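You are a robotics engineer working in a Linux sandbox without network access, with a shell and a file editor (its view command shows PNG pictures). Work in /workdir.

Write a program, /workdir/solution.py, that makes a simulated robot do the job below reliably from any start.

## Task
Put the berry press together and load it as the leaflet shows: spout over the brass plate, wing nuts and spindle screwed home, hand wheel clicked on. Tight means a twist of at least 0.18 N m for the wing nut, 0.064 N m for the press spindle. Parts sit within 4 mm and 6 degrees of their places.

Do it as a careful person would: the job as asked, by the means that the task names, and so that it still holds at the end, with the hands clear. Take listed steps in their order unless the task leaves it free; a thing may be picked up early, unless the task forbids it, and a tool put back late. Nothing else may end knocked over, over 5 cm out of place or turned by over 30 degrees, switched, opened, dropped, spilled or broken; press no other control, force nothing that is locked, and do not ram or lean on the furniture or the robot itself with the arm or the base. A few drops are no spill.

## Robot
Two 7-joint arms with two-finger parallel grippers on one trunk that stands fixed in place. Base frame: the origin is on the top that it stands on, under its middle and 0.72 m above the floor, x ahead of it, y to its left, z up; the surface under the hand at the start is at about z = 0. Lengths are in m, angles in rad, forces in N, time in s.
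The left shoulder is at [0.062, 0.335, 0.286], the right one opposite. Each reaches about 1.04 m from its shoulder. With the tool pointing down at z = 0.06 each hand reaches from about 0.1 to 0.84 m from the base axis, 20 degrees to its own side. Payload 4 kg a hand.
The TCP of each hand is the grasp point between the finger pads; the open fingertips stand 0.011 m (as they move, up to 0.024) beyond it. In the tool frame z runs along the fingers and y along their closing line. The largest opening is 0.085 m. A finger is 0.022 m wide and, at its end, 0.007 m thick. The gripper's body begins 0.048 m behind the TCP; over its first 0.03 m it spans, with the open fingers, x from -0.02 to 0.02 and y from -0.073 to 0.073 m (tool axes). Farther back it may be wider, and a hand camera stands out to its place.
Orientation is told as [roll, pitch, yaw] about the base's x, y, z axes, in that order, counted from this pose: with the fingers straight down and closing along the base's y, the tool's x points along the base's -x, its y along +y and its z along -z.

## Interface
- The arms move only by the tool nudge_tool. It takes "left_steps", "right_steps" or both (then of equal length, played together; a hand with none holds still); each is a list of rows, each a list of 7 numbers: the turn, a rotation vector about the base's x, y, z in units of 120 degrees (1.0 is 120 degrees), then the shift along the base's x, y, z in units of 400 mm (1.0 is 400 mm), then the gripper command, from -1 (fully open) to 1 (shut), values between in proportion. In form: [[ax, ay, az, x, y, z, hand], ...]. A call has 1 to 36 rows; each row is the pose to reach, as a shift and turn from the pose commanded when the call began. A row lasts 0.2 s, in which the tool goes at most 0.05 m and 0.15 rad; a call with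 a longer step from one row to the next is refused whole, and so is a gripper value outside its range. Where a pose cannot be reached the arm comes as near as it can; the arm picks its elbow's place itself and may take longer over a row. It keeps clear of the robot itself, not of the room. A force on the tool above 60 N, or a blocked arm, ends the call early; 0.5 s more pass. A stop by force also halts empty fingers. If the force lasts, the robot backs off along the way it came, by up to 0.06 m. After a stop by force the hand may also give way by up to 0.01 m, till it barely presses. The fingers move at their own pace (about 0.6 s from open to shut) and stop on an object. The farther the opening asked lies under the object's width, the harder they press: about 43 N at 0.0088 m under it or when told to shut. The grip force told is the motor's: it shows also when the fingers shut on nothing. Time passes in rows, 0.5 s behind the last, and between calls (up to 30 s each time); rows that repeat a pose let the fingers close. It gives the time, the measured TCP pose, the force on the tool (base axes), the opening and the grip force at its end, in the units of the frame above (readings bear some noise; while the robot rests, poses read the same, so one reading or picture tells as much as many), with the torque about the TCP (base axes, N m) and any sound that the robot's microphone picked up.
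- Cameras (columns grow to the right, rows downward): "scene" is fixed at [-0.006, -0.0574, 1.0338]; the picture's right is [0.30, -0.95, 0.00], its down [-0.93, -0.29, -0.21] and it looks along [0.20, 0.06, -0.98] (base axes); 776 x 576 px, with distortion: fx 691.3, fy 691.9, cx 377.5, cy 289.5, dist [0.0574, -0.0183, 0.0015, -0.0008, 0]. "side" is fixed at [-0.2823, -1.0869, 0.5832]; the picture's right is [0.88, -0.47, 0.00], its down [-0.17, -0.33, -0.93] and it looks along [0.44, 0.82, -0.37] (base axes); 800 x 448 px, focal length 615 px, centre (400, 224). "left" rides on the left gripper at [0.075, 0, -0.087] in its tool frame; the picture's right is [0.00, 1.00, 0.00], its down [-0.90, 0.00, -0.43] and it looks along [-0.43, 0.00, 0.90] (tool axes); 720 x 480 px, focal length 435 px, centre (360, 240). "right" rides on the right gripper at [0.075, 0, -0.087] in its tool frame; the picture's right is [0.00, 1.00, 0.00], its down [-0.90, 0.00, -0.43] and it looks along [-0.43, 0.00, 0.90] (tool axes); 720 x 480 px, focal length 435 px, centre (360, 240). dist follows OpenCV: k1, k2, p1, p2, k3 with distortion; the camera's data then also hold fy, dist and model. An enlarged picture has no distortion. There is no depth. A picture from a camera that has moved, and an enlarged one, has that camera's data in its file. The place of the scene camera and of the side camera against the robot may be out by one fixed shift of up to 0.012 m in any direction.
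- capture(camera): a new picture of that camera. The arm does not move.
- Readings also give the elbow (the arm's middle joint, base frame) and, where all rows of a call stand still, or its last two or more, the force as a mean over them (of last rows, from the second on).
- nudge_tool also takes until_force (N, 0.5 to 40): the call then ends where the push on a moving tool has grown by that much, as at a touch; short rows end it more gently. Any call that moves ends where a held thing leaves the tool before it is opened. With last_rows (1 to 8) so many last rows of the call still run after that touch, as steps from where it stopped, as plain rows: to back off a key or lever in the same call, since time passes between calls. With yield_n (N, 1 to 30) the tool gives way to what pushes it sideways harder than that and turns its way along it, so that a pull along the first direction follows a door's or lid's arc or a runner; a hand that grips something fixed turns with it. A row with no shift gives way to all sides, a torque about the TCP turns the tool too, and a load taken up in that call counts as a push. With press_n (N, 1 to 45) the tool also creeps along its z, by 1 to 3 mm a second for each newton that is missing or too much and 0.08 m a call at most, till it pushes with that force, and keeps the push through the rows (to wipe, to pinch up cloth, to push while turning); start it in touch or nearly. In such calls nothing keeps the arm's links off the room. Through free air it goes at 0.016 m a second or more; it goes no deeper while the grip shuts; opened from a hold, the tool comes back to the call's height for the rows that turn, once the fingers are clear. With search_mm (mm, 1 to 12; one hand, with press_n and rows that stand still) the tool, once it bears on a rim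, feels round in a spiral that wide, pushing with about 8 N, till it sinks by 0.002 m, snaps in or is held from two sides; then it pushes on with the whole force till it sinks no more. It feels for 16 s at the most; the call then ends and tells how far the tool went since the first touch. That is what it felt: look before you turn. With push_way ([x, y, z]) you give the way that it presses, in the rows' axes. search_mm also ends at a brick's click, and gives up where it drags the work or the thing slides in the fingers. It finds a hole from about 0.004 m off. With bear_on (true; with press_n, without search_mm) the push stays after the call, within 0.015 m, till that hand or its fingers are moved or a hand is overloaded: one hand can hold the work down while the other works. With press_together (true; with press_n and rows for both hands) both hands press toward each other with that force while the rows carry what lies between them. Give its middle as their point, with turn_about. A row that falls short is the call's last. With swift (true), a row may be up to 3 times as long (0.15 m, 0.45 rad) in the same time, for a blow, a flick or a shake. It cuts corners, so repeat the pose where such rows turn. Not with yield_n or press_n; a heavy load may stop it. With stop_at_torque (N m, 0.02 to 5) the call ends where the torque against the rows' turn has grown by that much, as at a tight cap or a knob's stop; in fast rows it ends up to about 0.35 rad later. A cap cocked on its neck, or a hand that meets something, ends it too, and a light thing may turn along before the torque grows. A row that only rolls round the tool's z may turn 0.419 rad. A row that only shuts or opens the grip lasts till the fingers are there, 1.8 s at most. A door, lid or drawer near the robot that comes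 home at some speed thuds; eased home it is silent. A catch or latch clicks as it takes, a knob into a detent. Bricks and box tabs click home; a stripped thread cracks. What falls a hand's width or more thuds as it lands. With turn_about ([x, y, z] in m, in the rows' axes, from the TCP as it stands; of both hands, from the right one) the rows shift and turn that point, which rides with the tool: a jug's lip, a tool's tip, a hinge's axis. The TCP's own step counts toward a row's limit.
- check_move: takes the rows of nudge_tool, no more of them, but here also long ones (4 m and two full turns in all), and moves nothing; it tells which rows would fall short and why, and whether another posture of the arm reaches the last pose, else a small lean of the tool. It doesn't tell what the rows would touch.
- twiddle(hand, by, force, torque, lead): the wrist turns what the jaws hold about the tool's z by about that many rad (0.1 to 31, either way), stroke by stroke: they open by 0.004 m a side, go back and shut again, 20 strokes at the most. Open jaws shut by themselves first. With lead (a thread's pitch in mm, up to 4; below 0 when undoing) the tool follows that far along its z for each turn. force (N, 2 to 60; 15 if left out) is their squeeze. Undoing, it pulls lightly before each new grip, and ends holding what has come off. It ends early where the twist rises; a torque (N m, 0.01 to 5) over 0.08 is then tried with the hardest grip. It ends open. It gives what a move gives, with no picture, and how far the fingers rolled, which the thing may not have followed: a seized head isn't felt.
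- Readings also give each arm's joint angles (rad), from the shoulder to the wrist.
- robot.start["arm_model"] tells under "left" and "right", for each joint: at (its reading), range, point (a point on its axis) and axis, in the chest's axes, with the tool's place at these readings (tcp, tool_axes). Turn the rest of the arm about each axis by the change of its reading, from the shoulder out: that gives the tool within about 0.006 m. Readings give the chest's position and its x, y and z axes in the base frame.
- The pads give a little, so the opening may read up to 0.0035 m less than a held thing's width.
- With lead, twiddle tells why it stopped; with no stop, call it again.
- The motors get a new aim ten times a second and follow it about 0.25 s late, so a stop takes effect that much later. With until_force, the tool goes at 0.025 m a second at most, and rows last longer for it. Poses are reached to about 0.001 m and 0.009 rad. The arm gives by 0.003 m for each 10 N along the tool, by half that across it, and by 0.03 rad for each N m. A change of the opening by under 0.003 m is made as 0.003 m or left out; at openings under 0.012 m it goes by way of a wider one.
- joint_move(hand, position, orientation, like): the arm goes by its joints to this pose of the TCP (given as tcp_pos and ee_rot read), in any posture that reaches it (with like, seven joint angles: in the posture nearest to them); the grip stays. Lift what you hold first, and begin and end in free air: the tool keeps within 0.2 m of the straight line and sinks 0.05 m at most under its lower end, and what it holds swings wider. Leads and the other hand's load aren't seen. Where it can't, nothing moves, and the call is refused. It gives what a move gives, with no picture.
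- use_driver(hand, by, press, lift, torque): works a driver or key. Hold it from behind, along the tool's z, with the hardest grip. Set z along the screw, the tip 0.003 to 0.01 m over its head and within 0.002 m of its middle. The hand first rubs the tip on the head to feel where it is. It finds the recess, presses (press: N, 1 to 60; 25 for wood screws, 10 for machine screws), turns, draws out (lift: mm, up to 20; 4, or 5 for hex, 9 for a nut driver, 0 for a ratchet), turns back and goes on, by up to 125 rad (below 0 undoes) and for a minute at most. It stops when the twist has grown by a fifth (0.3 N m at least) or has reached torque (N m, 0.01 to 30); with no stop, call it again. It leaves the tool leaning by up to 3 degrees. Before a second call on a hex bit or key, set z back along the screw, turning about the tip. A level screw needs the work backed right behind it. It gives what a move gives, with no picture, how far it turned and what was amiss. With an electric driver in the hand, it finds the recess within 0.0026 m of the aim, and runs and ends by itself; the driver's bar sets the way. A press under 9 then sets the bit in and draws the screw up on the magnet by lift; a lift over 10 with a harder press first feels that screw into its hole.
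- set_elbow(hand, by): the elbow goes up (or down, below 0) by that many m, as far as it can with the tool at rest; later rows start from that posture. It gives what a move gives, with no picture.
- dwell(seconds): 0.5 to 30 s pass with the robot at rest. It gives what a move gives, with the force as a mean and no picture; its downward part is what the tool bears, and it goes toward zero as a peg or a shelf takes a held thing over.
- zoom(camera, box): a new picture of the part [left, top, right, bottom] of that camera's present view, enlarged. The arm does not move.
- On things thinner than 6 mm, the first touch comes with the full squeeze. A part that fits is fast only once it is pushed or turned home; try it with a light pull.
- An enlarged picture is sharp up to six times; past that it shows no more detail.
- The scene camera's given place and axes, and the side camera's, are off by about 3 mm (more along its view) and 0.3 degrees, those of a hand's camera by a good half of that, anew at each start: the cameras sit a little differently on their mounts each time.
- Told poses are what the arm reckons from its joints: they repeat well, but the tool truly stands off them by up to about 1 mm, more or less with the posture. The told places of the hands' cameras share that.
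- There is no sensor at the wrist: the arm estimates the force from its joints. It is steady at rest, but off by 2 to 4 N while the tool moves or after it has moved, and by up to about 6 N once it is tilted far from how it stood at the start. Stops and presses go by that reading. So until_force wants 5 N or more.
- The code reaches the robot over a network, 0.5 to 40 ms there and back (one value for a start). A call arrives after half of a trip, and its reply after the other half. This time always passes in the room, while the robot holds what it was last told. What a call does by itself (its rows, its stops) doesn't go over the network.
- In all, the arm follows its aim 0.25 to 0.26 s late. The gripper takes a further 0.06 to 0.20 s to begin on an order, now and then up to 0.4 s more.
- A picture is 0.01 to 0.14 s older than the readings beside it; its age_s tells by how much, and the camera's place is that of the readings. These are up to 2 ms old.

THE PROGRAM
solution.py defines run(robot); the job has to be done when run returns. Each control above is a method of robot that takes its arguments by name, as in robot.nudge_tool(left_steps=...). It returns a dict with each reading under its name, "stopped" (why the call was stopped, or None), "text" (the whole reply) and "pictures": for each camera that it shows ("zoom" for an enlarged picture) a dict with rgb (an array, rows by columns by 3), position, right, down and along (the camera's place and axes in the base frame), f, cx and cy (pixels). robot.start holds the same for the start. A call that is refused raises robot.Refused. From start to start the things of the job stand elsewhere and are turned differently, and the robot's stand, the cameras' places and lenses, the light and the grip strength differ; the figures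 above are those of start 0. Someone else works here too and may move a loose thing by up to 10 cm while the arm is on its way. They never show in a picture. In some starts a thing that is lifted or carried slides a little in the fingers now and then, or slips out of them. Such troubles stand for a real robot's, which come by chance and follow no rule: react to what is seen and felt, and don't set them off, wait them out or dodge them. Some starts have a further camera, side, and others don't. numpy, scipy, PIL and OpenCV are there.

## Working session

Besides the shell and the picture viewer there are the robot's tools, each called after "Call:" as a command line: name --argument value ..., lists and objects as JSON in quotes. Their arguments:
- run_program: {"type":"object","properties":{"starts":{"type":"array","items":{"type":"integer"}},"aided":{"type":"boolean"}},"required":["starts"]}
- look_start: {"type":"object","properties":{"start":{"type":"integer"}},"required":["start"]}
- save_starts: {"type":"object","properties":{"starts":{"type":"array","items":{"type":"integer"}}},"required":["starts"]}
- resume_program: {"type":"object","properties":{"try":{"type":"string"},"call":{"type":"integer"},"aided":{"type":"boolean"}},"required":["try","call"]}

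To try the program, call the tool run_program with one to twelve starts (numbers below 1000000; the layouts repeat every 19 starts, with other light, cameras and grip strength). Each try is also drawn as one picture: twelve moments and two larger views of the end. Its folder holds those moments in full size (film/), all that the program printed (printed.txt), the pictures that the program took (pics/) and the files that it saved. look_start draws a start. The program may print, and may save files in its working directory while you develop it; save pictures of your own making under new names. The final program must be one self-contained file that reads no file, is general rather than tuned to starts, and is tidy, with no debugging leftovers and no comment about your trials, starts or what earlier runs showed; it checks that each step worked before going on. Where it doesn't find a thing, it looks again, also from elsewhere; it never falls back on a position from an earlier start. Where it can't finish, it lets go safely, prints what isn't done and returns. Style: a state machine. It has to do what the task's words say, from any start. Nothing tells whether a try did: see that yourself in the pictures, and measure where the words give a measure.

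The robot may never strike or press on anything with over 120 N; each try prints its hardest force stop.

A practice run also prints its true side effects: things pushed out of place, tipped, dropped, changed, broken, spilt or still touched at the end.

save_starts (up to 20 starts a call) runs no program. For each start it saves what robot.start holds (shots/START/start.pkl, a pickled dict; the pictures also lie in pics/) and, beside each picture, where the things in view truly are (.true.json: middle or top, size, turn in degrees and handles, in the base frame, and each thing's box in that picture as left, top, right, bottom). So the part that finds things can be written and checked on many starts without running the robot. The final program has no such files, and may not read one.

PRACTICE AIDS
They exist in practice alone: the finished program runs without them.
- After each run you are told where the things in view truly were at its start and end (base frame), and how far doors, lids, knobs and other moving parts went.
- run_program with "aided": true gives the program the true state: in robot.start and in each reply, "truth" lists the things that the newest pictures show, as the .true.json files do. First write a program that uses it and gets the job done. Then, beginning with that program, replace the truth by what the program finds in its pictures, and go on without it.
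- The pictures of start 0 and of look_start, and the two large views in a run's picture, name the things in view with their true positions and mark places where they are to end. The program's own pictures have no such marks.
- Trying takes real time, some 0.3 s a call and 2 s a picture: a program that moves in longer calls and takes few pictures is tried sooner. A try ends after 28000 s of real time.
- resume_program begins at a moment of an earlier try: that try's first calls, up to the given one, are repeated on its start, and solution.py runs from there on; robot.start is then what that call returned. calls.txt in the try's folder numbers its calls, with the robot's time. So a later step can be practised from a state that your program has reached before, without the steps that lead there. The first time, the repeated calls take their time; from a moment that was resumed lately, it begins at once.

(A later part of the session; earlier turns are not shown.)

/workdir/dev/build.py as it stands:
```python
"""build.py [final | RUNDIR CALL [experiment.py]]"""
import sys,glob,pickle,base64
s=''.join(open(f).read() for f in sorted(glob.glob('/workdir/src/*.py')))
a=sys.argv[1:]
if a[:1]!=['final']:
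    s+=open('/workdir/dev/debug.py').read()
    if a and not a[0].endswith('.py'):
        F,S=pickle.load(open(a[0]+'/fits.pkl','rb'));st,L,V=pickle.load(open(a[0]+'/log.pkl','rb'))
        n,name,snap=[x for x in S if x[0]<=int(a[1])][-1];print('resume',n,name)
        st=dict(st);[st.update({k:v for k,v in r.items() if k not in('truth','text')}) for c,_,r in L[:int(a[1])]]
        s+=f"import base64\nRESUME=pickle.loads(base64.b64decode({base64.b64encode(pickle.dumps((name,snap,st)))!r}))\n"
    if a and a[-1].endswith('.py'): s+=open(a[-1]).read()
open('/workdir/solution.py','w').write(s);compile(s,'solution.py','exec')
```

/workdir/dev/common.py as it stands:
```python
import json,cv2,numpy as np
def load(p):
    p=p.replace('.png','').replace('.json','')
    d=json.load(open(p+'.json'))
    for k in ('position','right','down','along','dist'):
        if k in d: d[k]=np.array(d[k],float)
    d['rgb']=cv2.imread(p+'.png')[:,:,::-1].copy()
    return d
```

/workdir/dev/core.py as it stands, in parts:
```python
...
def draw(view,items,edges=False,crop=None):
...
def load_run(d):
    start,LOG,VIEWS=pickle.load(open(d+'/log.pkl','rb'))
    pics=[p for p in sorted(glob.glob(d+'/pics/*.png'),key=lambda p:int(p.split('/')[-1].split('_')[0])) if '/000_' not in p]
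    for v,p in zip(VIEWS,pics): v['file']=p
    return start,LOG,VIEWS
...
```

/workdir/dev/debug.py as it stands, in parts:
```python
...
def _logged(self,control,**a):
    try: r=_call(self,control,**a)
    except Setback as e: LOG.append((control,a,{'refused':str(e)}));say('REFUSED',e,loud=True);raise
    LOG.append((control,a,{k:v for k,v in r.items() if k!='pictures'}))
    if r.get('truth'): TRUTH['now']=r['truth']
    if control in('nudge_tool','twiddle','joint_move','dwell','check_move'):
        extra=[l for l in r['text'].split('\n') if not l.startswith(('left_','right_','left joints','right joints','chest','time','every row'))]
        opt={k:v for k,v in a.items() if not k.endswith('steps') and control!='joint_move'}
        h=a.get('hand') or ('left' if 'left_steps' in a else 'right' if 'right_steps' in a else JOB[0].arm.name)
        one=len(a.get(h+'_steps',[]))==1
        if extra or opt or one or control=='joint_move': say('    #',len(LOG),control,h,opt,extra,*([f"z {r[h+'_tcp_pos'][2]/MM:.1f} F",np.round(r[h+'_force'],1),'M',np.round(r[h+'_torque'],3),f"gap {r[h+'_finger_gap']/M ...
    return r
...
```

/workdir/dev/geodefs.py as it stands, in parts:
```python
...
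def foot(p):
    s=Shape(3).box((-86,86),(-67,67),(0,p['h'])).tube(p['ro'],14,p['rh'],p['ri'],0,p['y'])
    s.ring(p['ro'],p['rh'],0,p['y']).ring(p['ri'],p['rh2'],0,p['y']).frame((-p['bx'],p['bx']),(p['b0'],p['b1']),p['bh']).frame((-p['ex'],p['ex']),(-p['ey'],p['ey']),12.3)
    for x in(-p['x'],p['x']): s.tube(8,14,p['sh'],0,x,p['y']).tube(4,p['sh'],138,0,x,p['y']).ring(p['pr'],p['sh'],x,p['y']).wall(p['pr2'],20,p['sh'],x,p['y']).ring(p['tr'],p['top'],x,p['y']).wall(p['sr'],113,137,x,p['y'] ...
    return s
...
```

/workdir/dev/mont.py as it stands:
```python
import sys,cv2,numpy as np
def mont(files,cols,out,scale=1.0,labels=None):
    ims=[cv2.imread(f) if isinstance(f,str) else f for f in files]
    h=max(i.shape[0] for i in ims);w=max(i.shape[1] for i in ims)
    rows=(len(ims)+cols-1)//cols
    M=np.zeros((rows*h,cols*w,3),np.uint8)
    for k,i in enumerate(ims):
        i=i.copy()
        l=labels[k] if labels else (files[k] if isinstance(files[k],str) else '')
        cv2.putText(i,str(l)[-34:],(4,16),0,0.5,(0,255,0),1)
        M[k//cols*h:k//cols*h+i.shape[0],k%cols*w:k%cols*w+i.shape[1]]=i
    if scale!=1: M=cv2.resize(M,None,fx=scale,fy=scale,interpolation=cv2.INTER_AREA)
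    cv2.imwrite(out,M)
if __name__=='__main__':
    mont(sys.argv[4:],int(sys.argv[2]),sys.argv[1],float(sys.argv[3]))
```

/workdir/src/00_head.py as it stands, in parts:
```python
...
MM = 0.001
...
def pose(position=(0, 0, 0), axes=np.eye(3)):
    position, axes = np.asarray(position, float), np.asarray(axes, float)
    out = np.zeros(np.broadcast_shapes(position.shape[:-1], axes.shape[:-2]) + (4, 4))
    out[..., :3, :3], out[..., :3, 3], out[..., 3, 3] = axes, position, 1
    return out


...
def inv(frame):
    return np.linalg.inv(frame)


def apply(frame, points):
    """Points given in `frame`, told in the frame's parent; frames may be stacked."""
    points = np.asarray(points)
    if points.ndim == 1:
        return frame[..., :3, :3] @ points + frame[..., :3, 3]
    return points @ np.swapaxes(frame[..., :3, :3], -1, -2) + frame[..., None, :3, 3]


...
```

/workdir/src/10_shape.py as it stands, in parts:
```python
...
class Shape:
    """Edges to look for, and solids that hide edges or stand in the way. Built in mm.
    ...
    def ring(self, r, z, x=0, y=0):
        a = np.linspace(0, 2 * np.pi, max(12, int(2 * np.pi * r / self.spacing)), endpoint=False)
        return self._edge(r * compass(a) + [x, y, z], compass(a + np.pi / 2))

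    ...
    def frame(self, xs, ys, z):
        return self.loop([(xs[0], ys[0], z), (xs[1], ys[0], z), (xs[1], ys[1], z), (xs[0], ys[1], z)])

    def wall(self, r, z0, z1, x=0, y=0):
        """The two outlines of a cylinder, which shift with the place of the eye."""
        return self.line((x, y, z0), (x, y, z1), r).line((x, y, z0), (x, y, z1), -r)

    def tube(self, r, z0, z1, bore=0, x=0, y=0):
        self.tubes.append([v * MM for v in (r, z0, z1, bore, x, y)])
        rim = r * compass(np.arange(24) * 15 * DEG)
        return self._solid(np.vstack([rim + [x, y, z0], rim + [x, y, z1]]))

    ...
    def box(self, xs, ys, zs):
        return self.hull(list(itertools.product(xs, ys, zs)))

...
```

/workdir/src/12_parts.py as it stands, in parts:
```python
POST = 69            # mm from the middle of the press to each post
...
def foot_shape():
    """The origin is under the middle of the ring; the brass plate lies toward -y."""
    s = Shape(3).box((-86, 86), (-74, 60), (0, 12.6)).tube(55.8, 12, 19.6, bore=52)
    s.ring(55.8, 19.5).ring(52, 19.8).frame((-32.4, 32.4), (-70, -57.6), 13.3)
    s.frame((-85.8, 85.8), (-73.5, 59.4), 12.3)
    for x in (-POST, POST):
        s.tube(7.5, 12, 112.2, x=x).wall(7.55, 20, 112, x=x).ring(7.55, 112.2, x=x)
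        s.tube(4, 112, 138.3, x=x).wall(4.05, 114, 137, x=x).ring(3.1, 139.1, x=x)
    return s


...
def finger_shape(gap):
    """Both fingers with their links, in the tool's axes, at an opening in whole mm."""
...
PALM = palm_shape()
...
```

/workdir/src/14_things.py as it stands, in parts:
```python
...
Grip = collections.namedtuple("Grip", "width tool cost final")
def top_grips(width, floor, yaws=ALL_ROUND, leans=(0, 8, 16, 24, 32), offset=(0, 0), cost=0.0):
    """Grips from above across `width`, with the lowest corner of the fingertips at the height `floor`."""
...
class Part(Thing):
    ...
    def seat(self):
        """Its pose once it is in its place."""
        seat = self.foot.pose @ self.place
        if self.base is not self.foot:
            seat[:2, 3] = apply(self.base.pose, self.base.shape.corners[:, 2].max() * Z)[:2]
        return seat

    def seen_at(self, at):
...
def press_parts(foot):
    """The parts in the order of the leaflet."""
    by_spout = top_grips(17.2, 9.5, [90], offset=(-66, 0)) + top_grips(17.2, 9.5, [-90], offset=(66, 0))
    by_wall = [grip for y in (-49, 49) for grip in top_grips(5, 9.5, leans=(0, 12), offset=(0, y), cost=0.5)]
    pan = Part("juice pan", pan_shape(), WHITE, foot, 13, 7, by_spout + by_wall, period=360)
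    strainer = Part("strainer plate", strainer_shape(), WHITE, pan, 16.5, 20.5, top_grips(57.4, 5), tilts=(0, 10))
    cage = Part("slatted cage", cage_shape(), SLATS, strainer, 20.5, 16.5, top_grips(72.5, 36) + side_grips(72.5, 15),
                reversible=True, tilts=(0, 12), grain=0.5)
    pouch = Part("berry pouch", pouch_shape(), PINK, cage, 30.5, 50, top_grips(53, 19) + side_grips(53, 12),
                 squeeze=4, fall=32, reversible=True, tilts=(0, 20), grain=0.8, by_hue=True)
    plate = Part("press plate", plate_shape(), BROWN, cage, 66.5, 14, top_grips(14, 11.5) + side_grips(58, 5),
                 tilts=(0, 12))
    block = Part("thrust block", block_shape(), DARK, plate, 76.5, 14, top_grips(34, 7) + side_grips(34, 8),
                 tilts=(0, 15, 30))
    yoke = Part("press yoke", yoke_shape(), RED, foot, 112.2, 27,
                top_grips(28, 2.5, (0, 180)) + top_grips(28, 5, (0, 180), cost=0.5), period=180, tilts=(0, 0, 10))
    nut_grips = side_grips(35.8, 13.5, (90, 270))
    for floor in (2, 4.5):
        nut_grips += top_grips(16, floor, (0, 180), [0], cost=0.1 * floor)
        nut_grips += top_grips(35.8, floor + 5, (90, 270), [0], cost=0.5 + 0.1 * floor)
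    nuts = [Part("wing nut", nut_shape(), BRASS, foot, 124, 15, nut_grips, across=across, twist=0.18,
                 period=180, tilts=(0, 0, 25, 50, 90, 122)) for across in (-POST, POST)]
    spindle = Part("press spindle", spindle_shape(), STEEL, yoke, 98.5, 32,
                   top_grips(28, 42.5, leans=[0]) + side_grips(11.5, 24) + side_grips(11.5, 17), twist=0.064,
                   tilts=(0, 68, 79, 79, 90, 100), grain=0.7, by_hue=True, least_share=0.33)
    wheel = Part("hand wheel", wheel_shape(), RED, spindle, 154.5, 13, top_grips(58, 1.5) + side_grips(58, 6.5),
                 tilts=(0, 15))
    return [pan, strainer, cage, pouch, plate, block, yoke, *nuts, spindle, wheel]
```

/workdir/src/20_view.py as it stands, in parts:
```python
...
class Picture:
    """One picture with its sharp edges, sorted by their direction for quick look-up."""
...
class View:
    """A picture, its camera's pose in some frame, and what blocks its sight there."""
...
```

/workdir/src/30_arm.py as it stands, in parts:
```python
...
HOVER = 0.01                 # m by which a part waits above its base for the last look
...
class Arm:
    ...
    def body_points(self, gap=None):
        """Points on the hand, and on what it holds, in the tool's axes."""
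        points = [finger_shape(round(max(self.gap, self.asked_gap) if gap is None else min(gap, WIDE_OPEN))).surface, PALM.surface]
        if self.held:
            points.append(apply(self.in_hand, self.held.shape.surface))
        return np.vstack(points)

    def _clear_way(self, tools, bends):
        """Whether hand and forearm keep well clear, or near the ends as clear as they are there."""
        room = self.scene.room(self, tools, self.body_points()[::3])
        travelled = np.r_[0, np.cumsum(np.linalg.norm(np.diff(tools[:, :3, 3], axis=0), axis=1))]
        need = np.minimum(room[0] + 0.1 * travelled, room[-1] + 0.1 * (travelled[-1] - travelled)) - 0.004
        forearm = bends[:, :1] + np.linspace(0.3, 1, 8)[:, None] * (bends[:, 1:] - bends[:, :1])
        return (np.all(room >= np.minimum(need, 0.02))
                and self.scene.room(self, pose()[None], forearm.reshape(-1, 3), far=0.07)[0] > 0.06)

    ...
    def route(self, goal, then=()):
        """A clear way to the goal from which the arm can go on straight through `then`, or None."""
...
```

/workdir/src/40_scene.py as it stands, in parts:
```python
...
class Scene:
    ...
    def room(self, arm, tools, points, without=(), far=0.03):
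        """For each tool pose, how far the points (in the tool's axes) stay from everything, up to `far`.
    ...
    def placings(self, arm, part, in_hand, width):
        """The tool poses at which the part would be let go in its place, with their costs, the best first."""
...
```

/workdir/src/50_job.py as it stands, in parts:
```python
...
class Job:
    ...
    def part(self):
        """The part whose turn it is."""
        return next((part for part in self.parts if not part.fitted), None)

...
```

```bash
cd /workdir && cat runs/008_start8/log.txt | cut -c1-250; tail -8 runs/008_start0/log.txt | cut -c1-250; tail -3 runs/008_start8/calls.txt | cut -c1-200
```

```text
[0 t0 cpu0] PREPARE JUICE PAN left
[12 t20 cpu1] SURVEY JUICE PAN left
    # 27 joint_move right {} [] z 380.2 F [ 0.4 -0.6 -1.1] M [ 0.05 -0.03 -0.1 ] gap 85.1 grip 0.1 q7 0.026
[39 t42 cpu21] NEXT_PART JUICE PAN left
[39 t42 cpu21] AIM JUICE PAN left
   fit0 measure_press press foot s 0.71 d [0.7 0.3 0.4] r [0.  0.  0.2] at [246.4  53.    0.1] tilt 0.0 yaw 41.8 err [-1.  -0.2 -0.8] ttilt 0
[44 t66 cpu22] LOCATE JUICE PAN left
   fit1 locate juice pan s 0.66 d [ 0.5  0.  -2.2] r [ 0.2 -0.6  0.4] at [423.8 289.8   9.4] tilt 0.3 yaw -11.2 err [-0.6 -0.6 -0.6] ttilt 0
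[49 t70 cpu22] PICK JUICE PAN left
   take left w 17.2 cost 0.17 final True lean 8 worldlean 8 q [-0.14  0.7  -0.81  2.05  0.87  0.84  0.53]
   fit2 take juice pan s 0.51 d [0.3 0.2 0. ] r [-0. -0.  0.] at [423.5 290.    9.5] tilt 0.3 yaw -11.2 err [-0.9 -0.3 -0.5] ttilt 0
    # 56 nudge_tool left {'until_force': 8} [] z 44.8 F [ 0.3 -1.5  2.3] M [ 0.22 -0.03  0.03] gap 29.7 grip 0.1 q7 0.452
    # 60 nudge_tool left {} [] z 44.2 F [-1.1 -0.3  0.6] M [ 0.16 -0.14 -0.05] gap 17.9 grip 37.5 q7 0.457
   fit3 check_hold juice pan s 0.63 d [ 5.7 -1.3 -1.9] r [ 0.   5.8 -0. ] at [424.3 282.6  34.1] tilt 6.3 yaw -11.2 err [ 0.1 -6.4 -0.6] ttilt 0
[62 t84 cpu23] CARRY JUICE PAN left
  [62] SETBACK in carry juice pan: the left arm finds no way to bring the juice pan to the press
[62 t84 cpu23] RECOVER JUICE PAN left
fitted 0/11 real 90 cpu 23
   fit2 take juice pan s 0.67 d [-0.2 -0.2  0. ] r [ 0. -0.  0.] at [362.9 171.1   9.4] tilt 0.6 yaw 174.2 err [ 0.2 -0.4 -0.6] ttilt 0
    # 56 nudge_tool left {'until_force': 8} [] z 43.7 F [-1.   0.6  1.5] M [-0.04 -0.1   0.03] gap 28.8 grip 0.1 q7 0.908
    # 60 nudge_tool left {} [] z 44.0 F [ 0.5 -0.9  1.8] M [ 0.18 -0.08  0.14] gap 18.0 grip 39.9 q7 0.909
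   fit3 check_hold juice pan s 0.79 d [ 0.2 -0.2 -0.2] r [ 0.  -0.7  0. ] at [362.5 171.1  34.4] tilt 1.5 yaw 174.2 err [-0.2 -0.7 -0.3] ttilt 0
[62 t88 cpu25] CARRY JUICE PAN left
  [62] SETBACK in carry juice pan: the left arm finds no way to bring the juice pan to the press
[62 t88 cpu26] RECOVER JUICE PAN left
fitted 0/11 real 94 cpu 26
60 83.3 s nudge_tool
61 84.5 s nudge_tool
62 84.6 s zoom
```

```bash
cd /workdir && cat >> dev/core.py <<'EOF'
class Fake:
    class Refused(Exception): pass
    def __init__(s,st): s.start=st
    def check_move(s,**k): return {'text':''}
def job_at(d,call):
    F,S=pickle.load(open(d+'/fits.pkl','rb'));st,L,V=load_run(d);st=dict(st)
    for c,_,r in L[:call]: st.update(r)
    job=Job(Fake(st));s=[x for x in S if x[0]<=call][-1][2]
    for t,p in zip(job.scene.things,s['poses']): t.pose=p
    for t,p in zip(job.parts,s['fitted']): t.fitted=p
    for a,(m,g,h,i,hold) in zip(job.scene.arms,s['arms']):
        a.mount,a.asked_gap,a.held,a.in_hand,a.hold=m,g,None if h is None else job.parts[h],i,hold and Grip(*hold)
        if a.name==s['arm']: job.arm=a
    return job
@functools.lru_cache(None)
def _things(d): return {t.name:t for t in job_at(d,0).scene.things}
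def get_fit(d,i):
    f=pickle.load(open(d+'/fits.pkl','rb'))[0][i];V=load_run(d)[2];T=_things('/workdir/runs/008_start0')
    views=[View(Picture(load(V[n]['file'])),V[n]['camera'],[(PALM if b=='palm' else finger_shape(b) if isinstance(b,int) else T[b].shape,at) for b,at in bl if b is not None]) for n,bl in zip(f['views'],f['blockers'])]
    f['truth']=[t for t in V[f['views'][-1]]['truth'] or [] if t['name']==f['name']]
    return f,T[f['name']],views
EOF
cat > dev/show.py <<'EOF'
"""show.py [size] RUN:i,j ... draws fits"""
from core import *
a=sys.argv[1:];size=int(a.pop(0)) if a[0].isdigit() else 0;ims=[];lab=[]
for x in a:
    d,ii=x.split(':')
    for i in ii.split(','):
        f,th,views=get_fit('/workdir/runs/'+d,int(i))
        for v in views: ims.append(draw(v,[(th.shape,f['T'])],crop=size or None));lab.append(f"{d} {i} {f['who']} {f['share']:.2f}")
if not size: ims=[cv2.resize(i,(600,400),interpolation=cv2.INTER_AREA) for i in ims]
mont(ims,min(len(ims),1800//(size or 600)),'/workdir/view/a.png',labels=lab)
EOF
cd dev && python show.py 008_start8:2,3 008_start0:3 && python - <<'EOF'
from core import *
job=job_at('../runs/008_start0',62);arm=job.arm;part=job.part
pl=job.scene.placings(arm,part,arm.in_hand,arm.hold.width);print([c for c,_ in pl])
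lift=pose((part.entry - part.fall + HOVER) * Z)
o=arm._clear_way
def cw(tools,bends):
    print((job.scene.room(arm,tools,arm.body_points()[::3])/MM).round(0));return o(tools,bends)
arm._clear_way=cw
print(arm.route(lift@pl[0][1],[pl[0][1]]))
EOF
```

```text
[np.float64(0.5405815061649291)]
[26. 26. 25. 25. 20. 19. 13.  3. -6. -7. -7. -5. -6. -5. -7. -5. -6.  2. 10.]
[26. 30. 30. 30. 30. 30. 30. 30. 30. 24. 13.  3. -3. -4. -5. -5. -6. -5. -5. -4. -3.  2. 11. 11. 11. 11. 10.]
[26. 30. 30. 30. 30. 30. 30. 30. 30. 30. 30. 30. 30. 30. 30. 30. 27. 27. 28. 28. 28. 28. 29. 29. 29. 30. 30. 23. 14. 14. 11. 11. 11. 11. 10.]
[26. 30. 30. 30. 30. 30. 30. 30. 30. 30. 30. 30. 30. 30. 30. 30. 30. 30. 30. 30. 30. 30. 30. 30. 30. 30. 30. 30. 30. 30. 30. 30. 21. 14. 11. 11. 11. 11. 10.]
[26. 30. 30. 30. 30. 30. 30. 30. 30. 30. 30. 30. 30. 30. 30. 30. 30. 30. 30. 30. 30. 30. 30. 30. 30. 30. 30. 30. 30. 30. 30. 30. 30. 30. 30. 30. 30. 30. 30. 30. 22. 14. 11. 11. 11. 11. 10.]
[26. 30. 30. 30. 30. 30. 30. 30. 30. 30. 30. 30. 30. 30. 30. 30. 30. 30. 30. 30. 30. 30. 30. 30. 30. 30. 30. 30. 30. 30. 30. 30. 30. 30. 30. 30. 30. 30. 30. 30. 30. 30. 30. 30. 30. 30. 30. 30. 22.
 14. 11. 11. 11. 11. 10.]
None
```

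View /workdir/view/a.png

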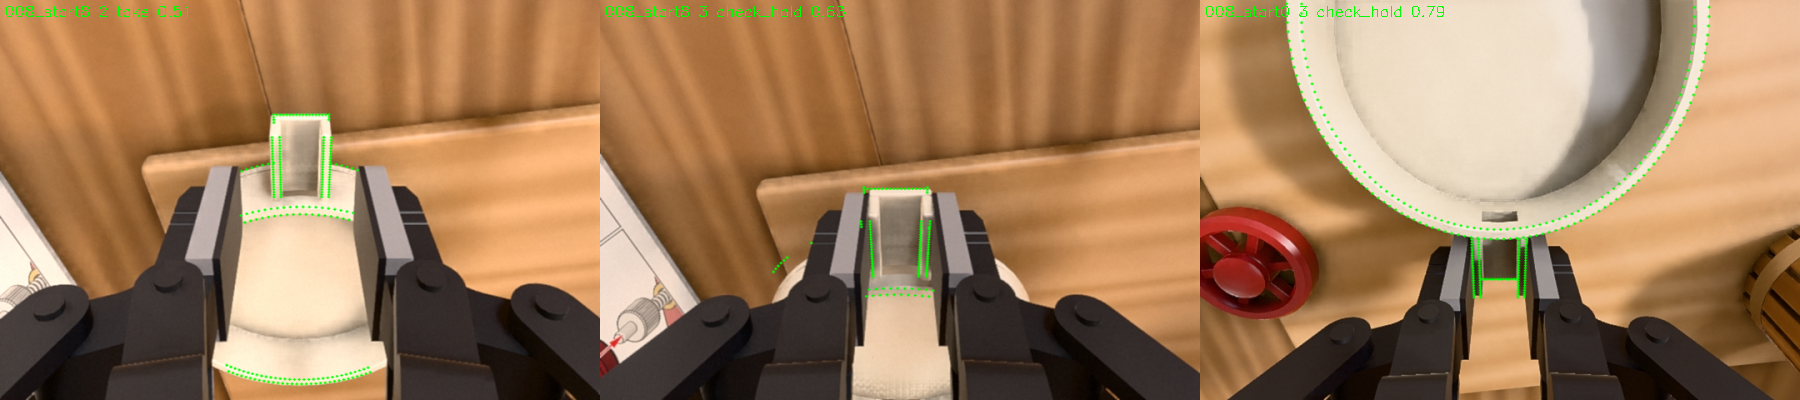

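```bash
cd /workdir && python - <<'EOF'
s=open('/workdir/src/30_arm.py').read()
s=s.replace("np.diff(tools[:, :3, 3], axis=0), axis=1))]","np.diff(tools[:, :2, 3], axis=0), axis=1))]")
open('/workdir/src/30_arm.py','w').write(s)
EOF
cd dev; python - <<'EOF'
from core import *
for g in top_grips(17.2, 9.5, [90], [0],offset=(-66, 0)) + top_grips(17.2, 9.5, [-90],[0], offset=(66, 0)): print(inv(g.tool)[:3,3])
EOF
cd ..; sed -i 's/top_grips(17.2, 9.5, \[90\], offset=(-66, 0)) + top_grips(17.2, 9.5, \[-90\], offset=(66, 0))/top_grips(18, 9.5, [-90], offset=(66, 0))/' src/14_things.py; python dev/build.py
```

```text
[-0.066 -0.     0.034]
[0.066 0.    0.034]
```

Call:
run_program --starts '[8,0]' --aided true

```text
start 8: the program ran to its end; ended at 224 s after 168 calls; force stops 0; side effects: none; picture: runs/009_start8/film.png
truly, at the start (base frame, m): press foot middle [0.252, 0.048, 0.07], turned 42.0 degrees; juice pan middle [0.422, 0.278, 0.022], turned -11.0 degrees; strainer plate middle [0.209, 0.266, 0.017], turned -120.0 degrees; slatted cage middle [0.245, 0.462, 0.04], turned -139.0 degrees; berry pouch middle [0.28, -0.181, 0.028], turned -85.0 degrees; press plate middle [0.183, -0.2, 0.012], turned 102.0 degrees; thrust block middle [0.258, -0.353, 0.011], turned -23.0 degrees; press yoke middle [0.316, -0.272, 0.019], turned 156.0 degrees; wing nut middle [0.474, -0.11, 0.02], turned -76.0 degrees; wing nut middle [0.373, -0.119, 0.02], turned 102.0 degrees; press spindle middle [0.498, -0.174, 0.019], turned -27.0 degrees; hand wheel middle [0.361, 0.457, 0.019], turned -95.0 degrees; berry press leaflet middle [0.624, 0.119, 0.133], turned -90.0 degrees; right berry press parts board middle [0.357, -0.195, 0.019], turned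 -90.0 degrees; left berry press parts board middle [0.339, 0.361, 0.005], turned -93.0 degrees
truly, at the end (base frame, m): press foot middle [0.252, 0.048, 0.07], turned 42.0 degrees; juice pan middle [0.255, 0.044, 0.026], turned 41.0 degrees; strainer plate middle [0.246, 0.053, 0.025], turned -120.0 degrees; slatted cage middle [0.246, 0.053, 0.052], turned 91.0 degrees; berry pouch middle [0.28, -0.181, 0.028], turned -85.0 degrees; press plate middle [0.183, -0.2, 0.012], turned 102.0 degrees; thrust block middle [0.258, -0.353, 0.011], turned -23.0 degrees; press yoke middle [0.316, -0.272, 0.019], turned 156.0 degrees; wing nut middle [0.474, -0.11, 0.02], turned -76.0 degrees; wing nut middle [0.373, -0.119, 0.02], turned 102.0 degrees; press spindle middle [0.498, -0.174, 0.019], turned -27.0 degrees; hand wheel middle [0.361, 0.457, 0.019], turned -95.0 degrees; right berry press parts board middle [0.357, -0.195, 0.019], turned -90.0 degrees; left berry press parts board middle [0.339, 0.361, 0.005], turned -93.0 degrees
  [168] SETBACK in pick berry pouch: no hand can get at the berry pouch
fitted 3/11 real 234 cpu 39

start 0: the program ran to its end; ended at 146 s after 115 calls; force stops 0; side effects: press strainer is still touched; picture: runs/009_start0/film.png
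truly, at the start (base frame, m): press foot middle [0.298, -0.034, 0.07], turned -92.0 degrees; juice pan middle [0.364, 0.184, 0.022], turned 174.0 degrees; strainer plate middle [0.209, 0.131, 0.015], turned -17.0 degrees; slatted cage middle [0.215, 0.292, 0.04], turned 26.0 degrees; berry pouch middle [0.214, -0.212, 0.025], turned 1.0 degrees; press plate middle [0.168, -0.3, 0.012], turned -87.0 degrees; thrust block middle [0.244, -0.31, 0.021], turned 135.0 degrees; press yoke middle [0.392, -0.249, 0.019], turned 172.0 degrees; wing nut middle [0.313, -0.422, 0.02], turned 4.0 degrees; wing nut middle [0.392, -0.19, 0.01], turned -52.0 degrees; press spindle middle [0.476, -0.336, 0.017], turned -22.0 degrees; hand wheel middle [0.486, 0.251, 0.019], turned 1.0 degrees; right berry press parts board middle [0.344, -0.315, 0.019], turned -103.0 degrees; berry press leaflet middle [0.623, -0.021, 0.133], turned -90.0 degrees; left berry press parts board middle [0.355, 0.239, 0.005], turned -88.0 degrees
truly, at the end (base frame, m): press foot middle [0.298, -0.034, 0.07], turned -92.0 degrees; juice pan middle [0.293, -0.035, 0.026], turned -91.0 degrees; strainer plate middle [0.305, -0.035, 0.026], turned -29.0 degrees; slatted cage middle [0.215, 0.292, 0.04], turned 26.0 degrees; berry pouch middle [0.214, -0.212, 0.025], turned 1.0 degrees; press plate middle [0.168, -0.3, 0.012], turned -87.0 degrees; thrust block middle [0.244, -0.31, 0.021], turned 135.0 degrees; press yoke middle [0.392, -0.249, 0.019], turned 172.0 degrees; wing nut middle [0.313, -0.422, 0.02], turned 4.0 degrees; wing nut middle [0.392, -0.19, 0.01], turned -52.0 degrees; press spindle middle [0.476, -0.336, 0.017], turned -22.0 degrees; hand wheel middle [0.486, 0.251, 0.019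], turned 1.0 degrees; left berry press parts board middle [0.355, 0.239, 0.005], turned -88.0 degrees; right berry press parts board middle [0.344, -0.315, 0.019], turned -103.0 degrees; berry press leaflet middle [0.623, -0.021, 0.133], turned -90.0 degrees
  [115] SETBACK in set_in strainer plate: the strainer plate does not go down into its place
fitted 1/11 real 158 cpu 32
```

```bash
cd /workdir && cat runs/009_start8/log.txt | grep -v '^\[' | tail -n +8 | cut -c1-190; echo; tail -13 runs/009_start0/log.txt | cut -c1-290
```

```text
   fit3 check_hold juice pan s 0.75 d [0.1 0.2 0.5] r [ 0. -2.  0.] at [423.7 289.4  33.8] tilt 1.7 yaw -11.2 err [ 0.3 -0.6 -0.9] ttilt 0
   fit4 check_hold juice pan s 0.74 d [-0.  -0.1  0. ] r [-0. -0.  0.] at [246.3  52.7  29.9] tilt 0.1 yaw 42.0 err [-0.3  0.4 -0.1] ttilt 2
    # 69 nudge_tool right {'until_force': 6} ["stopped in row 7 (right hand): the force on the tool changed by as much as was asked; the commanded pose now lies on the row's line, as far alo
    # 70 nudge_tool right {} [] z 48.3 F [-0.3 -0.4 -1.1] M [-0.05 -0.24 -0.12] gap 23.5 grip 0.0 q7 0.895
   fit5 measure_press press foot s 0.65 d [ 0.8  0.1 -0.2] r [ 0.  0. -0.] at [247.1  52.7  -0.6] tilt 0.0 yaw 41.9 err [-0.3 -0.5 -1.5] ttilt 0
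   fit6 measure_press juice pan s 0.69 d [0.4 0.7 1.3] r [ 0.1 -0.1 -0.3] at [246.8  53.4  13.9] tilt 0.1 yaw 41.2 err [ 0.1 -0.1 -0.2] ttilt 0
   fit7 locate strainer plate s 0.66 d [ 0.9 -0.6 -0.6] r [  3.4  -0.7 166.8] at [209.1 265.6   9.8] tilt 0.5 yaw 86.5 err [ 0.2 -0.4 -0.2] ttilt 0
   take right w 57.4 cost 0.00 final True lean 0 worldlean 1 q [ 1.15  0.98 -0.35  1.14  0.31  1.07 -0.26]
   fit8 take strainer plate s 0.68 d [ 0.2 -0.4  0. ] r [ 0.  0. -0.] at [209.4 265.9   9.6] tilt 0.5 yaw 86.5 err [ 0.5 -0.2 -0.4] ttilt 0
    # 88 nudge_tool right {'until_force': 8} [] z 34.6 F [-0.8 -0.8 -2.1] M [-0.12 -0.24  0.05] gap 69.2 grip 0.1 q7 -0.276
    # 92 nudge_tool right {} [] z 34.4 F [-1.3 -0.1 -1.6] M [ 0.   -0.24 -0.11] gap 56.3 grip 37.6 q7 -0.269
   fit9 check_hold strainer plate s 0.70 d [ 0.1  0.  -0.3] r [-0. -0.  0.] at [209.2 266.4  34.8] tilt 0.7 yaw 86.7 err [ 0.2  0.4 -0.2] ttilt 0
   fit10 check_hold strainer plate s 0.71 d [-0.  0.  0.] r [ 0. -0.  0.] at [247.1  52.2  45.7] tilt 0.1 yaw 86.7 err [ 0.1  0.2 -0.3] ttilt 1
    # 101 nudge_tool right {'until_force': 6} [] z 42.7 F [-0.2 -1.   3. ] M [-0.21  0.09  0.04] gap 56.3 grip 37.2 q7 -0.194
    # 102 nudge_tool right {} [] z 42.6 F [-1.   0.  -1.9] M [-0.2  -0.21 -0.01] gap 63.6 grip 0.1 q7 -0.192
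   fit11 measure_press press foot s 0.65 d [-0.   0.  -0.3] r [ 0.  0. -0.] at [247.   52.7  -0.9] tilt 0.0 yaw 41.9 err [-0.3 -0.5 -1.8] ttilt 0
   fit12 measure_press strainer plate s 0.76 d [-0.7 -0.7  2.1] r [-0.4  0.1  7.5] at [246.   52.6  18. ] tilt 0.4 yaw 94.2 err [ 0.  -0.4 -0. ] ttilt 0
   fit13 measure_press press foot s 0.62 d [-0.5 -0.   0. ] r [ 0.   0.  -0.1] at [246.5  52.7  -0.9] tilt 0.0 yaw 41.8 err [-0.8 -0.5 -1.7] ttilt 0
   fit14 measure_press strainer plate s 0.79 d [0.1 0.2 0. ] r [0.3 0.3 0.1] at [245.6  52.8  18. ] tilt 0.3 yaw 94.3 err [-0.4 -0.2  0. ] ttilt 0
   fit15 locate slatted cage s 0.60 d [-1.   1.1 -3.1] r [  0.8   0.  -55.1] at [244.4 461.9   9.8] tilt 0.1 yaw 51.3 err [-0.5 -0.1 -0.2] ttilt 0
   take left w 72.5 cost 0.17 final True lean 8 worldlean 8 q [-1.47  0.64 -1.2   2.3   0.73  0.88 -0.88]
   fit16 take slatted cage s 0.60 d [-0.  -0.1  0. ] r [ 0. -0. -0.] at [244.5 461.9   9.7] tilt 0.1 yaw 51.3 err [-0.5 -0.  -0.3] ttilt 0
    # 131 nudge_tool left {'until_force': 8} [] z 62.4 F [ 1.  -1.6  3. ] M [ 0.43  0.09 -0.15] gap 85.1 grip 0.0 q7 -1.025
    # 135 nudge_tool left {} [] z 62.7 F [-0.7 -1.6  3.4] M [ 0.43 -0.03 -0.34] gap 72.8 grip 32.1 q7 -1.016
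   fit17 check_hold slatted cage s 0.62 d [ 0.1  0.  -0.4] r [0.  0.1 0. ] at [244.8 462.2  35.7] tilt 0.3 yaw 51.6 err [-0.3  0.4 -0.3] ttilt 0
   fit18 check_hold slatted cage s 0.60 d [-0.1 -0.   0.3] r [0.  0.1 0. ] at [245.3  52.9  45.4] tilt 0.1 yaw -78.5 err [ 0.3 -0.1 -0.6] ttilt 0
    # 144 nudge_tool left {'until_force': 6} ["stopped in row 11 (left hand): the force on the tool changed by as much as was asked; the commanded pose now lies on the row's line, as far alo
    # 145 nudge_tool left {} [] z 74.5 F [-0.7 -2.4  2. ] M [ 0.41 -0.19  0.  ] gap 78.7 grip 0.0 q7 -0.314
   fit19 measure_press press foot s 0.58 d [0.3 0.2 0.5] r [0.  0.  0.2] at [246.7  52.9  -0.4] tilt 0.0 yaw 42.0 err [-0.6 -0.3 -1.2] ttilt 0
   fit20 measure_press slatted cage s 0.56 d [0.3 0.  2.3] r [0.1 0.  1.5] at [246.   52.9  21.9] tilt 0.1 yaw -76.9 err [-0.  -0.2 -0.1] ttilt 0
    # 156 joint_move left {} [] z 379.6 F [ 0.7 -2.  -1. ] M [ 0.46 -0.08 -0.03] gap 85.1 grip 0.0 q7 0.024
   fit21 measure_press press foot s 0.67 d [ 0.4 -0.2 -0.3] r [ 0.   0.  -0.1] at [247.1  52.6  -0.7] tilt 0.0 yaw 41.9 err [-0.2 -0.6 -1.6] ttilt 0
   fit22 measure_press slatted cage s 0.57 d [-0.2 -0.4  0.2] r [-0.3  0.1  0.7] at [246.1  52.1  21.8] tilt 0.2 yaw -76.3 err [ 0.1 -0.8 -0.2] ttilt 0
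   fit23 locate berry pouch s 0.74 d [ 0.9  0.7 -1. ] r [-14.3 178.    6.1] at [ 280.1 -181.4   45.6] tilt 178.8 yaw 80.0 err [-0.2 -0.3 -0.4] ttilt 0
  [168] SETBACK in pick berry pouch: no hand can get at the berry pouch
fitted 3/11 real 234 cpu 39

[95 t122 cpu29] PICK STRAINER PLATE right
   take right w 57.4 cost 0.00 final True lean 0 worldlean 10 q [ 1.09  0.75 -0.46  1.75  0.7   0.79 -0.68]
   fit11 take strainer plate s 0.74 d [-0.1 -0.3  0. ] r [-0. -0. -0.] at [210.  131.1   8.5] tilt 10.0 yaw 117.0 err [-0.3  0.1  0.4] ttilt 11
    # 102 nudge_tool right {'until_force': 8} [] z 32.7 F [-0.5  0.1  0.1] M [-0.15 -0.03 -0.11] gap 69.2 grip 0.0 q7 -0.719
    # 106 nudge_tool right {} [] z 33.0 F [-1.   0.9  1.5] M [-0.2  -0.32 -0.26] gap 57.6 grip 34.8 q7 -0.717
   fit12 check_hold strainer plate s 0.65 d [ 0.   0.  -0.3] r [0.  0.6 0. ] at [210.5 130.6  34.1] tilt 10.2 yaw 116.8 err [ 0.2  0.6 -0. ] ttilt 11
[108 t136 cpu31] CARRY STRAINER PLATE right
   fit13 check_hold strainer plate s 0.66 d [-0.1 -0.   0.1] r [-0.  0. -0.] at [304.7 -34.6  46.5] tilt 0.4 yaw 103.9 err [-0.3  0.4  0.5] ttilt 1
[114 t142 cpu32] SET_IN STRAINER PLATE right
    # 115 nudge_tool right {'until_force': 6} ["stopped in row 13 (right hand): the force on the tool changed by as much as was asked; the commanded pose now lies on the row's line, as far along as the tool got"] z 43.2 F [-0.8  0.2  1.4] M [-0.21 -0.07 -0.22] gap 57.6 grip 35.0 q7 -0.316
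  [115] SETBACK in set_in strainer plate: the strainer plate does not go down into its place
[115 t146 cpu32] RECOVER STRAINER PLATE right
fitted 1/11 real 158 cpu 32
```

```bash
cd /workdir && python - <<'EOF'
s=open('/workdir/src/14_things.py').read()
for a,b in (("foot, 13, 7,","foot, 14, 7,"),("pan, 16.5, 20.5","pan, 18, 20"),("strainer, 20.5, 16.5","strainer, 22, 16"),("cage, 30.5, 50, top_grips(53, 19)","cage, 32, 50, top_grips(53, 23)"),("fall=32","fall=29"),("cage, 66.5,","cage, 68,"),("plate, 76.5","plate, 78"),("foot, 112.2","foot, 113"),("foot, 124,","foot, 125,"),("yoke, 98.5, 32","yoke, 100, 31"),("spindle, 154.5","spindle, 156")):
    assert a in s,a; s=s.replace(a,b)
s=s.replace('''        seat = self.foot.pose @ self.place
        if self.base is not self.foot:
            seat[:2, 3] = apply(self.base.pose, self.base.shape.corners[:, 2].max() * Z)[:2]
''','''        seat, base = self.foot.pose @ self.place, self.base
        if base is not self.foot:
            top = base.shape.corners[:, 2].max() * Z
            seat[:3, 3] = apply(base.pose, top) - top + (self.place - base.place)[:3, 3]
''')
open('/workdir/src/14_things.py','w').write(s)
s=open('/workdir/src/12_parts.py').read()
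a=s.index('    s = Shape(3).box((-86');b=s.index('    return s\n',a)
s=s[:a]+'''    s = Shape(3).box((-86, 86), (-74, 60), (0, 13.2)).tube(55.8, 12, 20.2, bore=52)
    s.ring(55.8, 20.1).ring(52, 20.4).frame((-32.4, 32.4), (-70, -57.6), 13.9)
    s.frame((-85.8, 85.8), (-73.5, 59.4), 12.9)
    for x in (-POST, POST):
        s.tube(7.5, 12, 112.8, x=x).wall(7.55, 20, 112, x=x).ring(7.55, 112.8, x=x)
        s.tube(4, 112, 138.9, x=x).wall(4.05, 114, 137, x=x).ring(3.1, 139.7, x=x)
'''+s[b:]
open('/workdir/src/12_parts.py','w').write(s)
s=open('/workdir/dev/debug.py').read()
s=s.replace("extra=[l for l in","extra=[l.replace(\"; the commanded pose now lies on the row's line, as far along as the tool got\",'').replace('the force on the tool changed by as much as was asked','FORCE') for l in")
open('/workdir/dev/debug.py','w').write(s)
EOF
python dev/build.py
```

```text
(no output)
```

Call:
run_program --starts '[8,0,7]' --aided true

```text
start 8: the program ran to its end; ended at 254 s after 200 calls; force stops 0; side effects: press pouch is still touched; picture: runs/010_start8/film.png
truly, at the start (base frame, m): press foot middle [0.252, 0.048, 0.07], turned 42.0 degrees; juice pan middle [0.422, 0.278, 0.022], turned -11.0 degrees; strainer plate middle [0.209, 0.266, 0.017], turned -120.0 degrees; slatted cage middle [0.245, 0.462, 0.04], turned -139.0 degrees; berry pouch middle [0.28, -0.181, 0.028], turned -85.0 degrees; press plate middle [0.183, -0.2, 0.012], turned 102.0 degrees; thrust block middle [0.258, -0.353, 0.011], turned -23.0 degrees; press yoke middle [0.316, -0.272, 0.019], turned 156.0 degrees; wing nut middle [0.474, -0.11, 0.02], turned -76.0 degrees; wing nut middle [0.373, -0.119, 0.02], turned 102.0 degrees; press spindle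 middle [0.498, -0.174, 0.019], turned -27.0 degrees; hand wheel middle [0.361, 0.457, 0.019], turned -95.0 degrees; berry press leaflet middle [0.624, 0.119, 0.133], turned -90.0 degrees; right berry press parts board middle [0.357, -0.195, 0.019], turned -90.0 degrees; left berry press parts board middle [0.339, 0.361, 0.005], turned -93.0 degrees
truly, at the end (base frame, m): press foot middle [0.252, 0.048, 0.07], turned 42.0 degrees; juice pan middle [0.256, 0.044, 0.026], turned 42.0 degrees; strainer plate middle [0.247, 0.053, 0.025], turned -127.0 degrees; slatted cage middle [0.247, 0.053, 0.052], turned 82.0 degrees; berry pouch middle [0.247, 0.052, 0.109], turned -65.0 degrees; press plate middle [0.183, -0.2, 0.012], turned 102.0 degrees; thrust block middle [0.258, -0.353, 0.011], turned -23.0 degrees; press yoke middle [0.316, -0.272, 0.019], turned 156.0 degrees; wing nut middle [0.474, -0.11, 0.02], turned -76.0 degrees; wing nut middle [0.373, -0.119, 0.02], turned 102.0 degrees; press spindle middle [0.498, -0.174, 0.019], turned -28.0 degrees; hand wheel middle [0.361, 0.457, 0.019], turned -95.0 degrees; right berry press parts board middle [0.357, -0.195, 0.019], turned -90.0 degrees; left berry press parts board middle [0.339, 0.361, 0.005], turned -93.0 degrees; berry press leaflet middle [0.624, 0.119, 0.133], turned -90.0 degrees
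  [200] SETBACK in carry berry pouch: the berry pouch keeps sliding in the fingers
fitted 3/11 real 293 cpu 41

start 0: the program ran to its end; ended at 171 s after 136 calls; force stops 0; side effects: press cage is still touched; picture: runs/010_start0/film.png
truly, at the start (base frame, m): press foot middle [0.298, -0.034, 0.07], turned -92.0 degrees; juice pan middle [0.364, 0.184, 0.022], turned 174.0 degrees; strainer plate middle [0.209, 0.131, 0.015], turned -17.0 degrees; slatted cage middle [0.215, 0.292, 0.04], turned 26.0 degrees; berry pouch middle [0.214, -0.212, 0.025], turned 1.0 degrees; press plate middle [0.168, -0.3, 0.012], turned -87.0 degrees; thrust block middle [0.244, -0.31, 0.021], turned 135.0 degrees; press yoke middle [0.392, -0.249, 0.019], turned 172.0 degrees; wing nut middle [0.313, -0.422, 0.02], turned 4.0 degrees; wing nut middle [0.392, -0.19, 0.01], turned -52.0 degrees; press spindle middle [0.476, -0.336, 0.017], turned -22.0 degrees; hand wheel middle [0.486, 0.251, 0.019], turned 1.0 degrees; right berry press parts board middle [0.344, -0.315, 0.019], turned -103.0 degrees; berry press leaflet middle [0.623, -0.021, 0.133], turned -90.0 degrees; left berry press parts board middle [0.355, 0.239, 0.005], turned -88.0 degrees
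truly, at the end (base frame, m): press foot middle [0.298, -0.034, 0.07], turned -92.0 degrees; juice pan middle [0.292, -0.034, 0.026], turned -92.0 degrees; strainer plate middle [0.304, -0.036, 0.025], turned -30.0 degrees; slatted cage middle [0.216, 0.292, 0.066], turned 26.0 degrees; berry pouch middle [0.214, -0.212, 0.025], turned 1.0 degrees; press plate middle [0.168, -0.3, 0.012], turned -87.0 degrees; thrust block middle [0.244, -0.31, 0.021], turned 135.0 degrees; press yoke middle [0.392, -0.249, 0.019], turned 172.0 degrees; wing nut middle [0.313, -0.422, 0.02], turned 4.0 degrees; wing nut middle [0.392, -0.19, 0.01], turned -52.0 degrees; press spindle middle [0.476, -0.336, 0.017], turned -22.0 degrees; hand wheel middle [0.486, 0.251, 0.019], turned 1.0 degrees; left berry press parts board middle [0.355, 0.239, 0.005], turned -88.0 degrees
  [136] SETBACK in carry slatted cage: the right arm finds no way to bring the slatted cage to the press
fitted 2/11 real 214 cpu 39

start 7: the program ran to its end; ended at 145 s after 103 calls; force stops 0; side effects: press strainer is still touched; picture: runs/010_start7/film.png
truly, at the start (base frame, m): press foot middle [0.344, 0.129, 0.07], turned -111.0 degrees; juice pan middle [0.352, 0.378, 0.022], turned 56.0 degrees; strainer plate middle [0.197, 0.32, 0.014], turned -177.0 degrees; slatted cage middle [0.171, 0.468, 0.036], turned 35.0 degrees; berry pouch middle [0.2, -0.04, 0.024], turned 54.0 degrees; press plate middle [0.221, -0.263, 0.022], turned -165.0 degrees; thrust block middle [0.203, -0.179, 0.016], turned -169.0 degrees; press yoke middle [0.342, -0.145, 0.019], turned -90.0 degrees; wing nut middle [0.291, -0.003, 0.007], turned -157.0 degrees; wing nut middle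 [0.39, -0.014, 0.01], turned 161.0 degrees; press spindle middle [0.588, -0.154, 0.012], turned -18.0 degrees; hand wheel middle [0.364, 0.514, 0.019], turned 151.0 degrees; left berry press parts board middle [0.349, 0.408, 0.005], turned -83.0 degrees; right berry press parts board middle [0.357, -0.145, 0.019], turned -90.0 degrees; berry press leaflet middle [0.616, 0.162, 0.133], turned -90.0 degrees
truly, at the end (base frame, m): press foot middle [0.344, 0.129, 0.07], turned -111.0 degrees; juice pan middle [0.338, 0.131, 0.026], turned -111.0 degrees; strainer plate middle [0.197, 0.32, 0.039], turned -177.0 degrees; slatted cage middle [0.171, 0.468, 0.036], turned 35.0 degrees; berry pouch middle [0.2, -0.04, 0.024], turned 54.0 degrees; press plate middle [0.221, -0.263, 0.022], turned -165.0 degrees; thrust block middle [0.203, -0.179, 0.016], turned -169.0 degrees; press yoke middle [0.342, -0.145, 0.019], turned -90.0 degrees; wing nut middle [0.291, -0.003, 0.007], turned -157.0 degrees; wing nut middle [0.39, -0.014, 0.01], turned 161.0 degrees; press spindle middle [0.588, -0.154, 0.012], turned -18.0 degrees; hand wheel middle [0.364, 0.514, 0.019], turned 151.0 degrees; left berry press parts board middle [0.349, 0.408, 0.005], turned -83.0 degrees; berry press leaflet middle [0.616, 0.162, 0.133], turned -90.0 degrees
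  [103] SETBACK in carry strainer plate: the right arm finds no way to bring the strainer plate to the press
fitted 1/11 real 186 cpu 36
```

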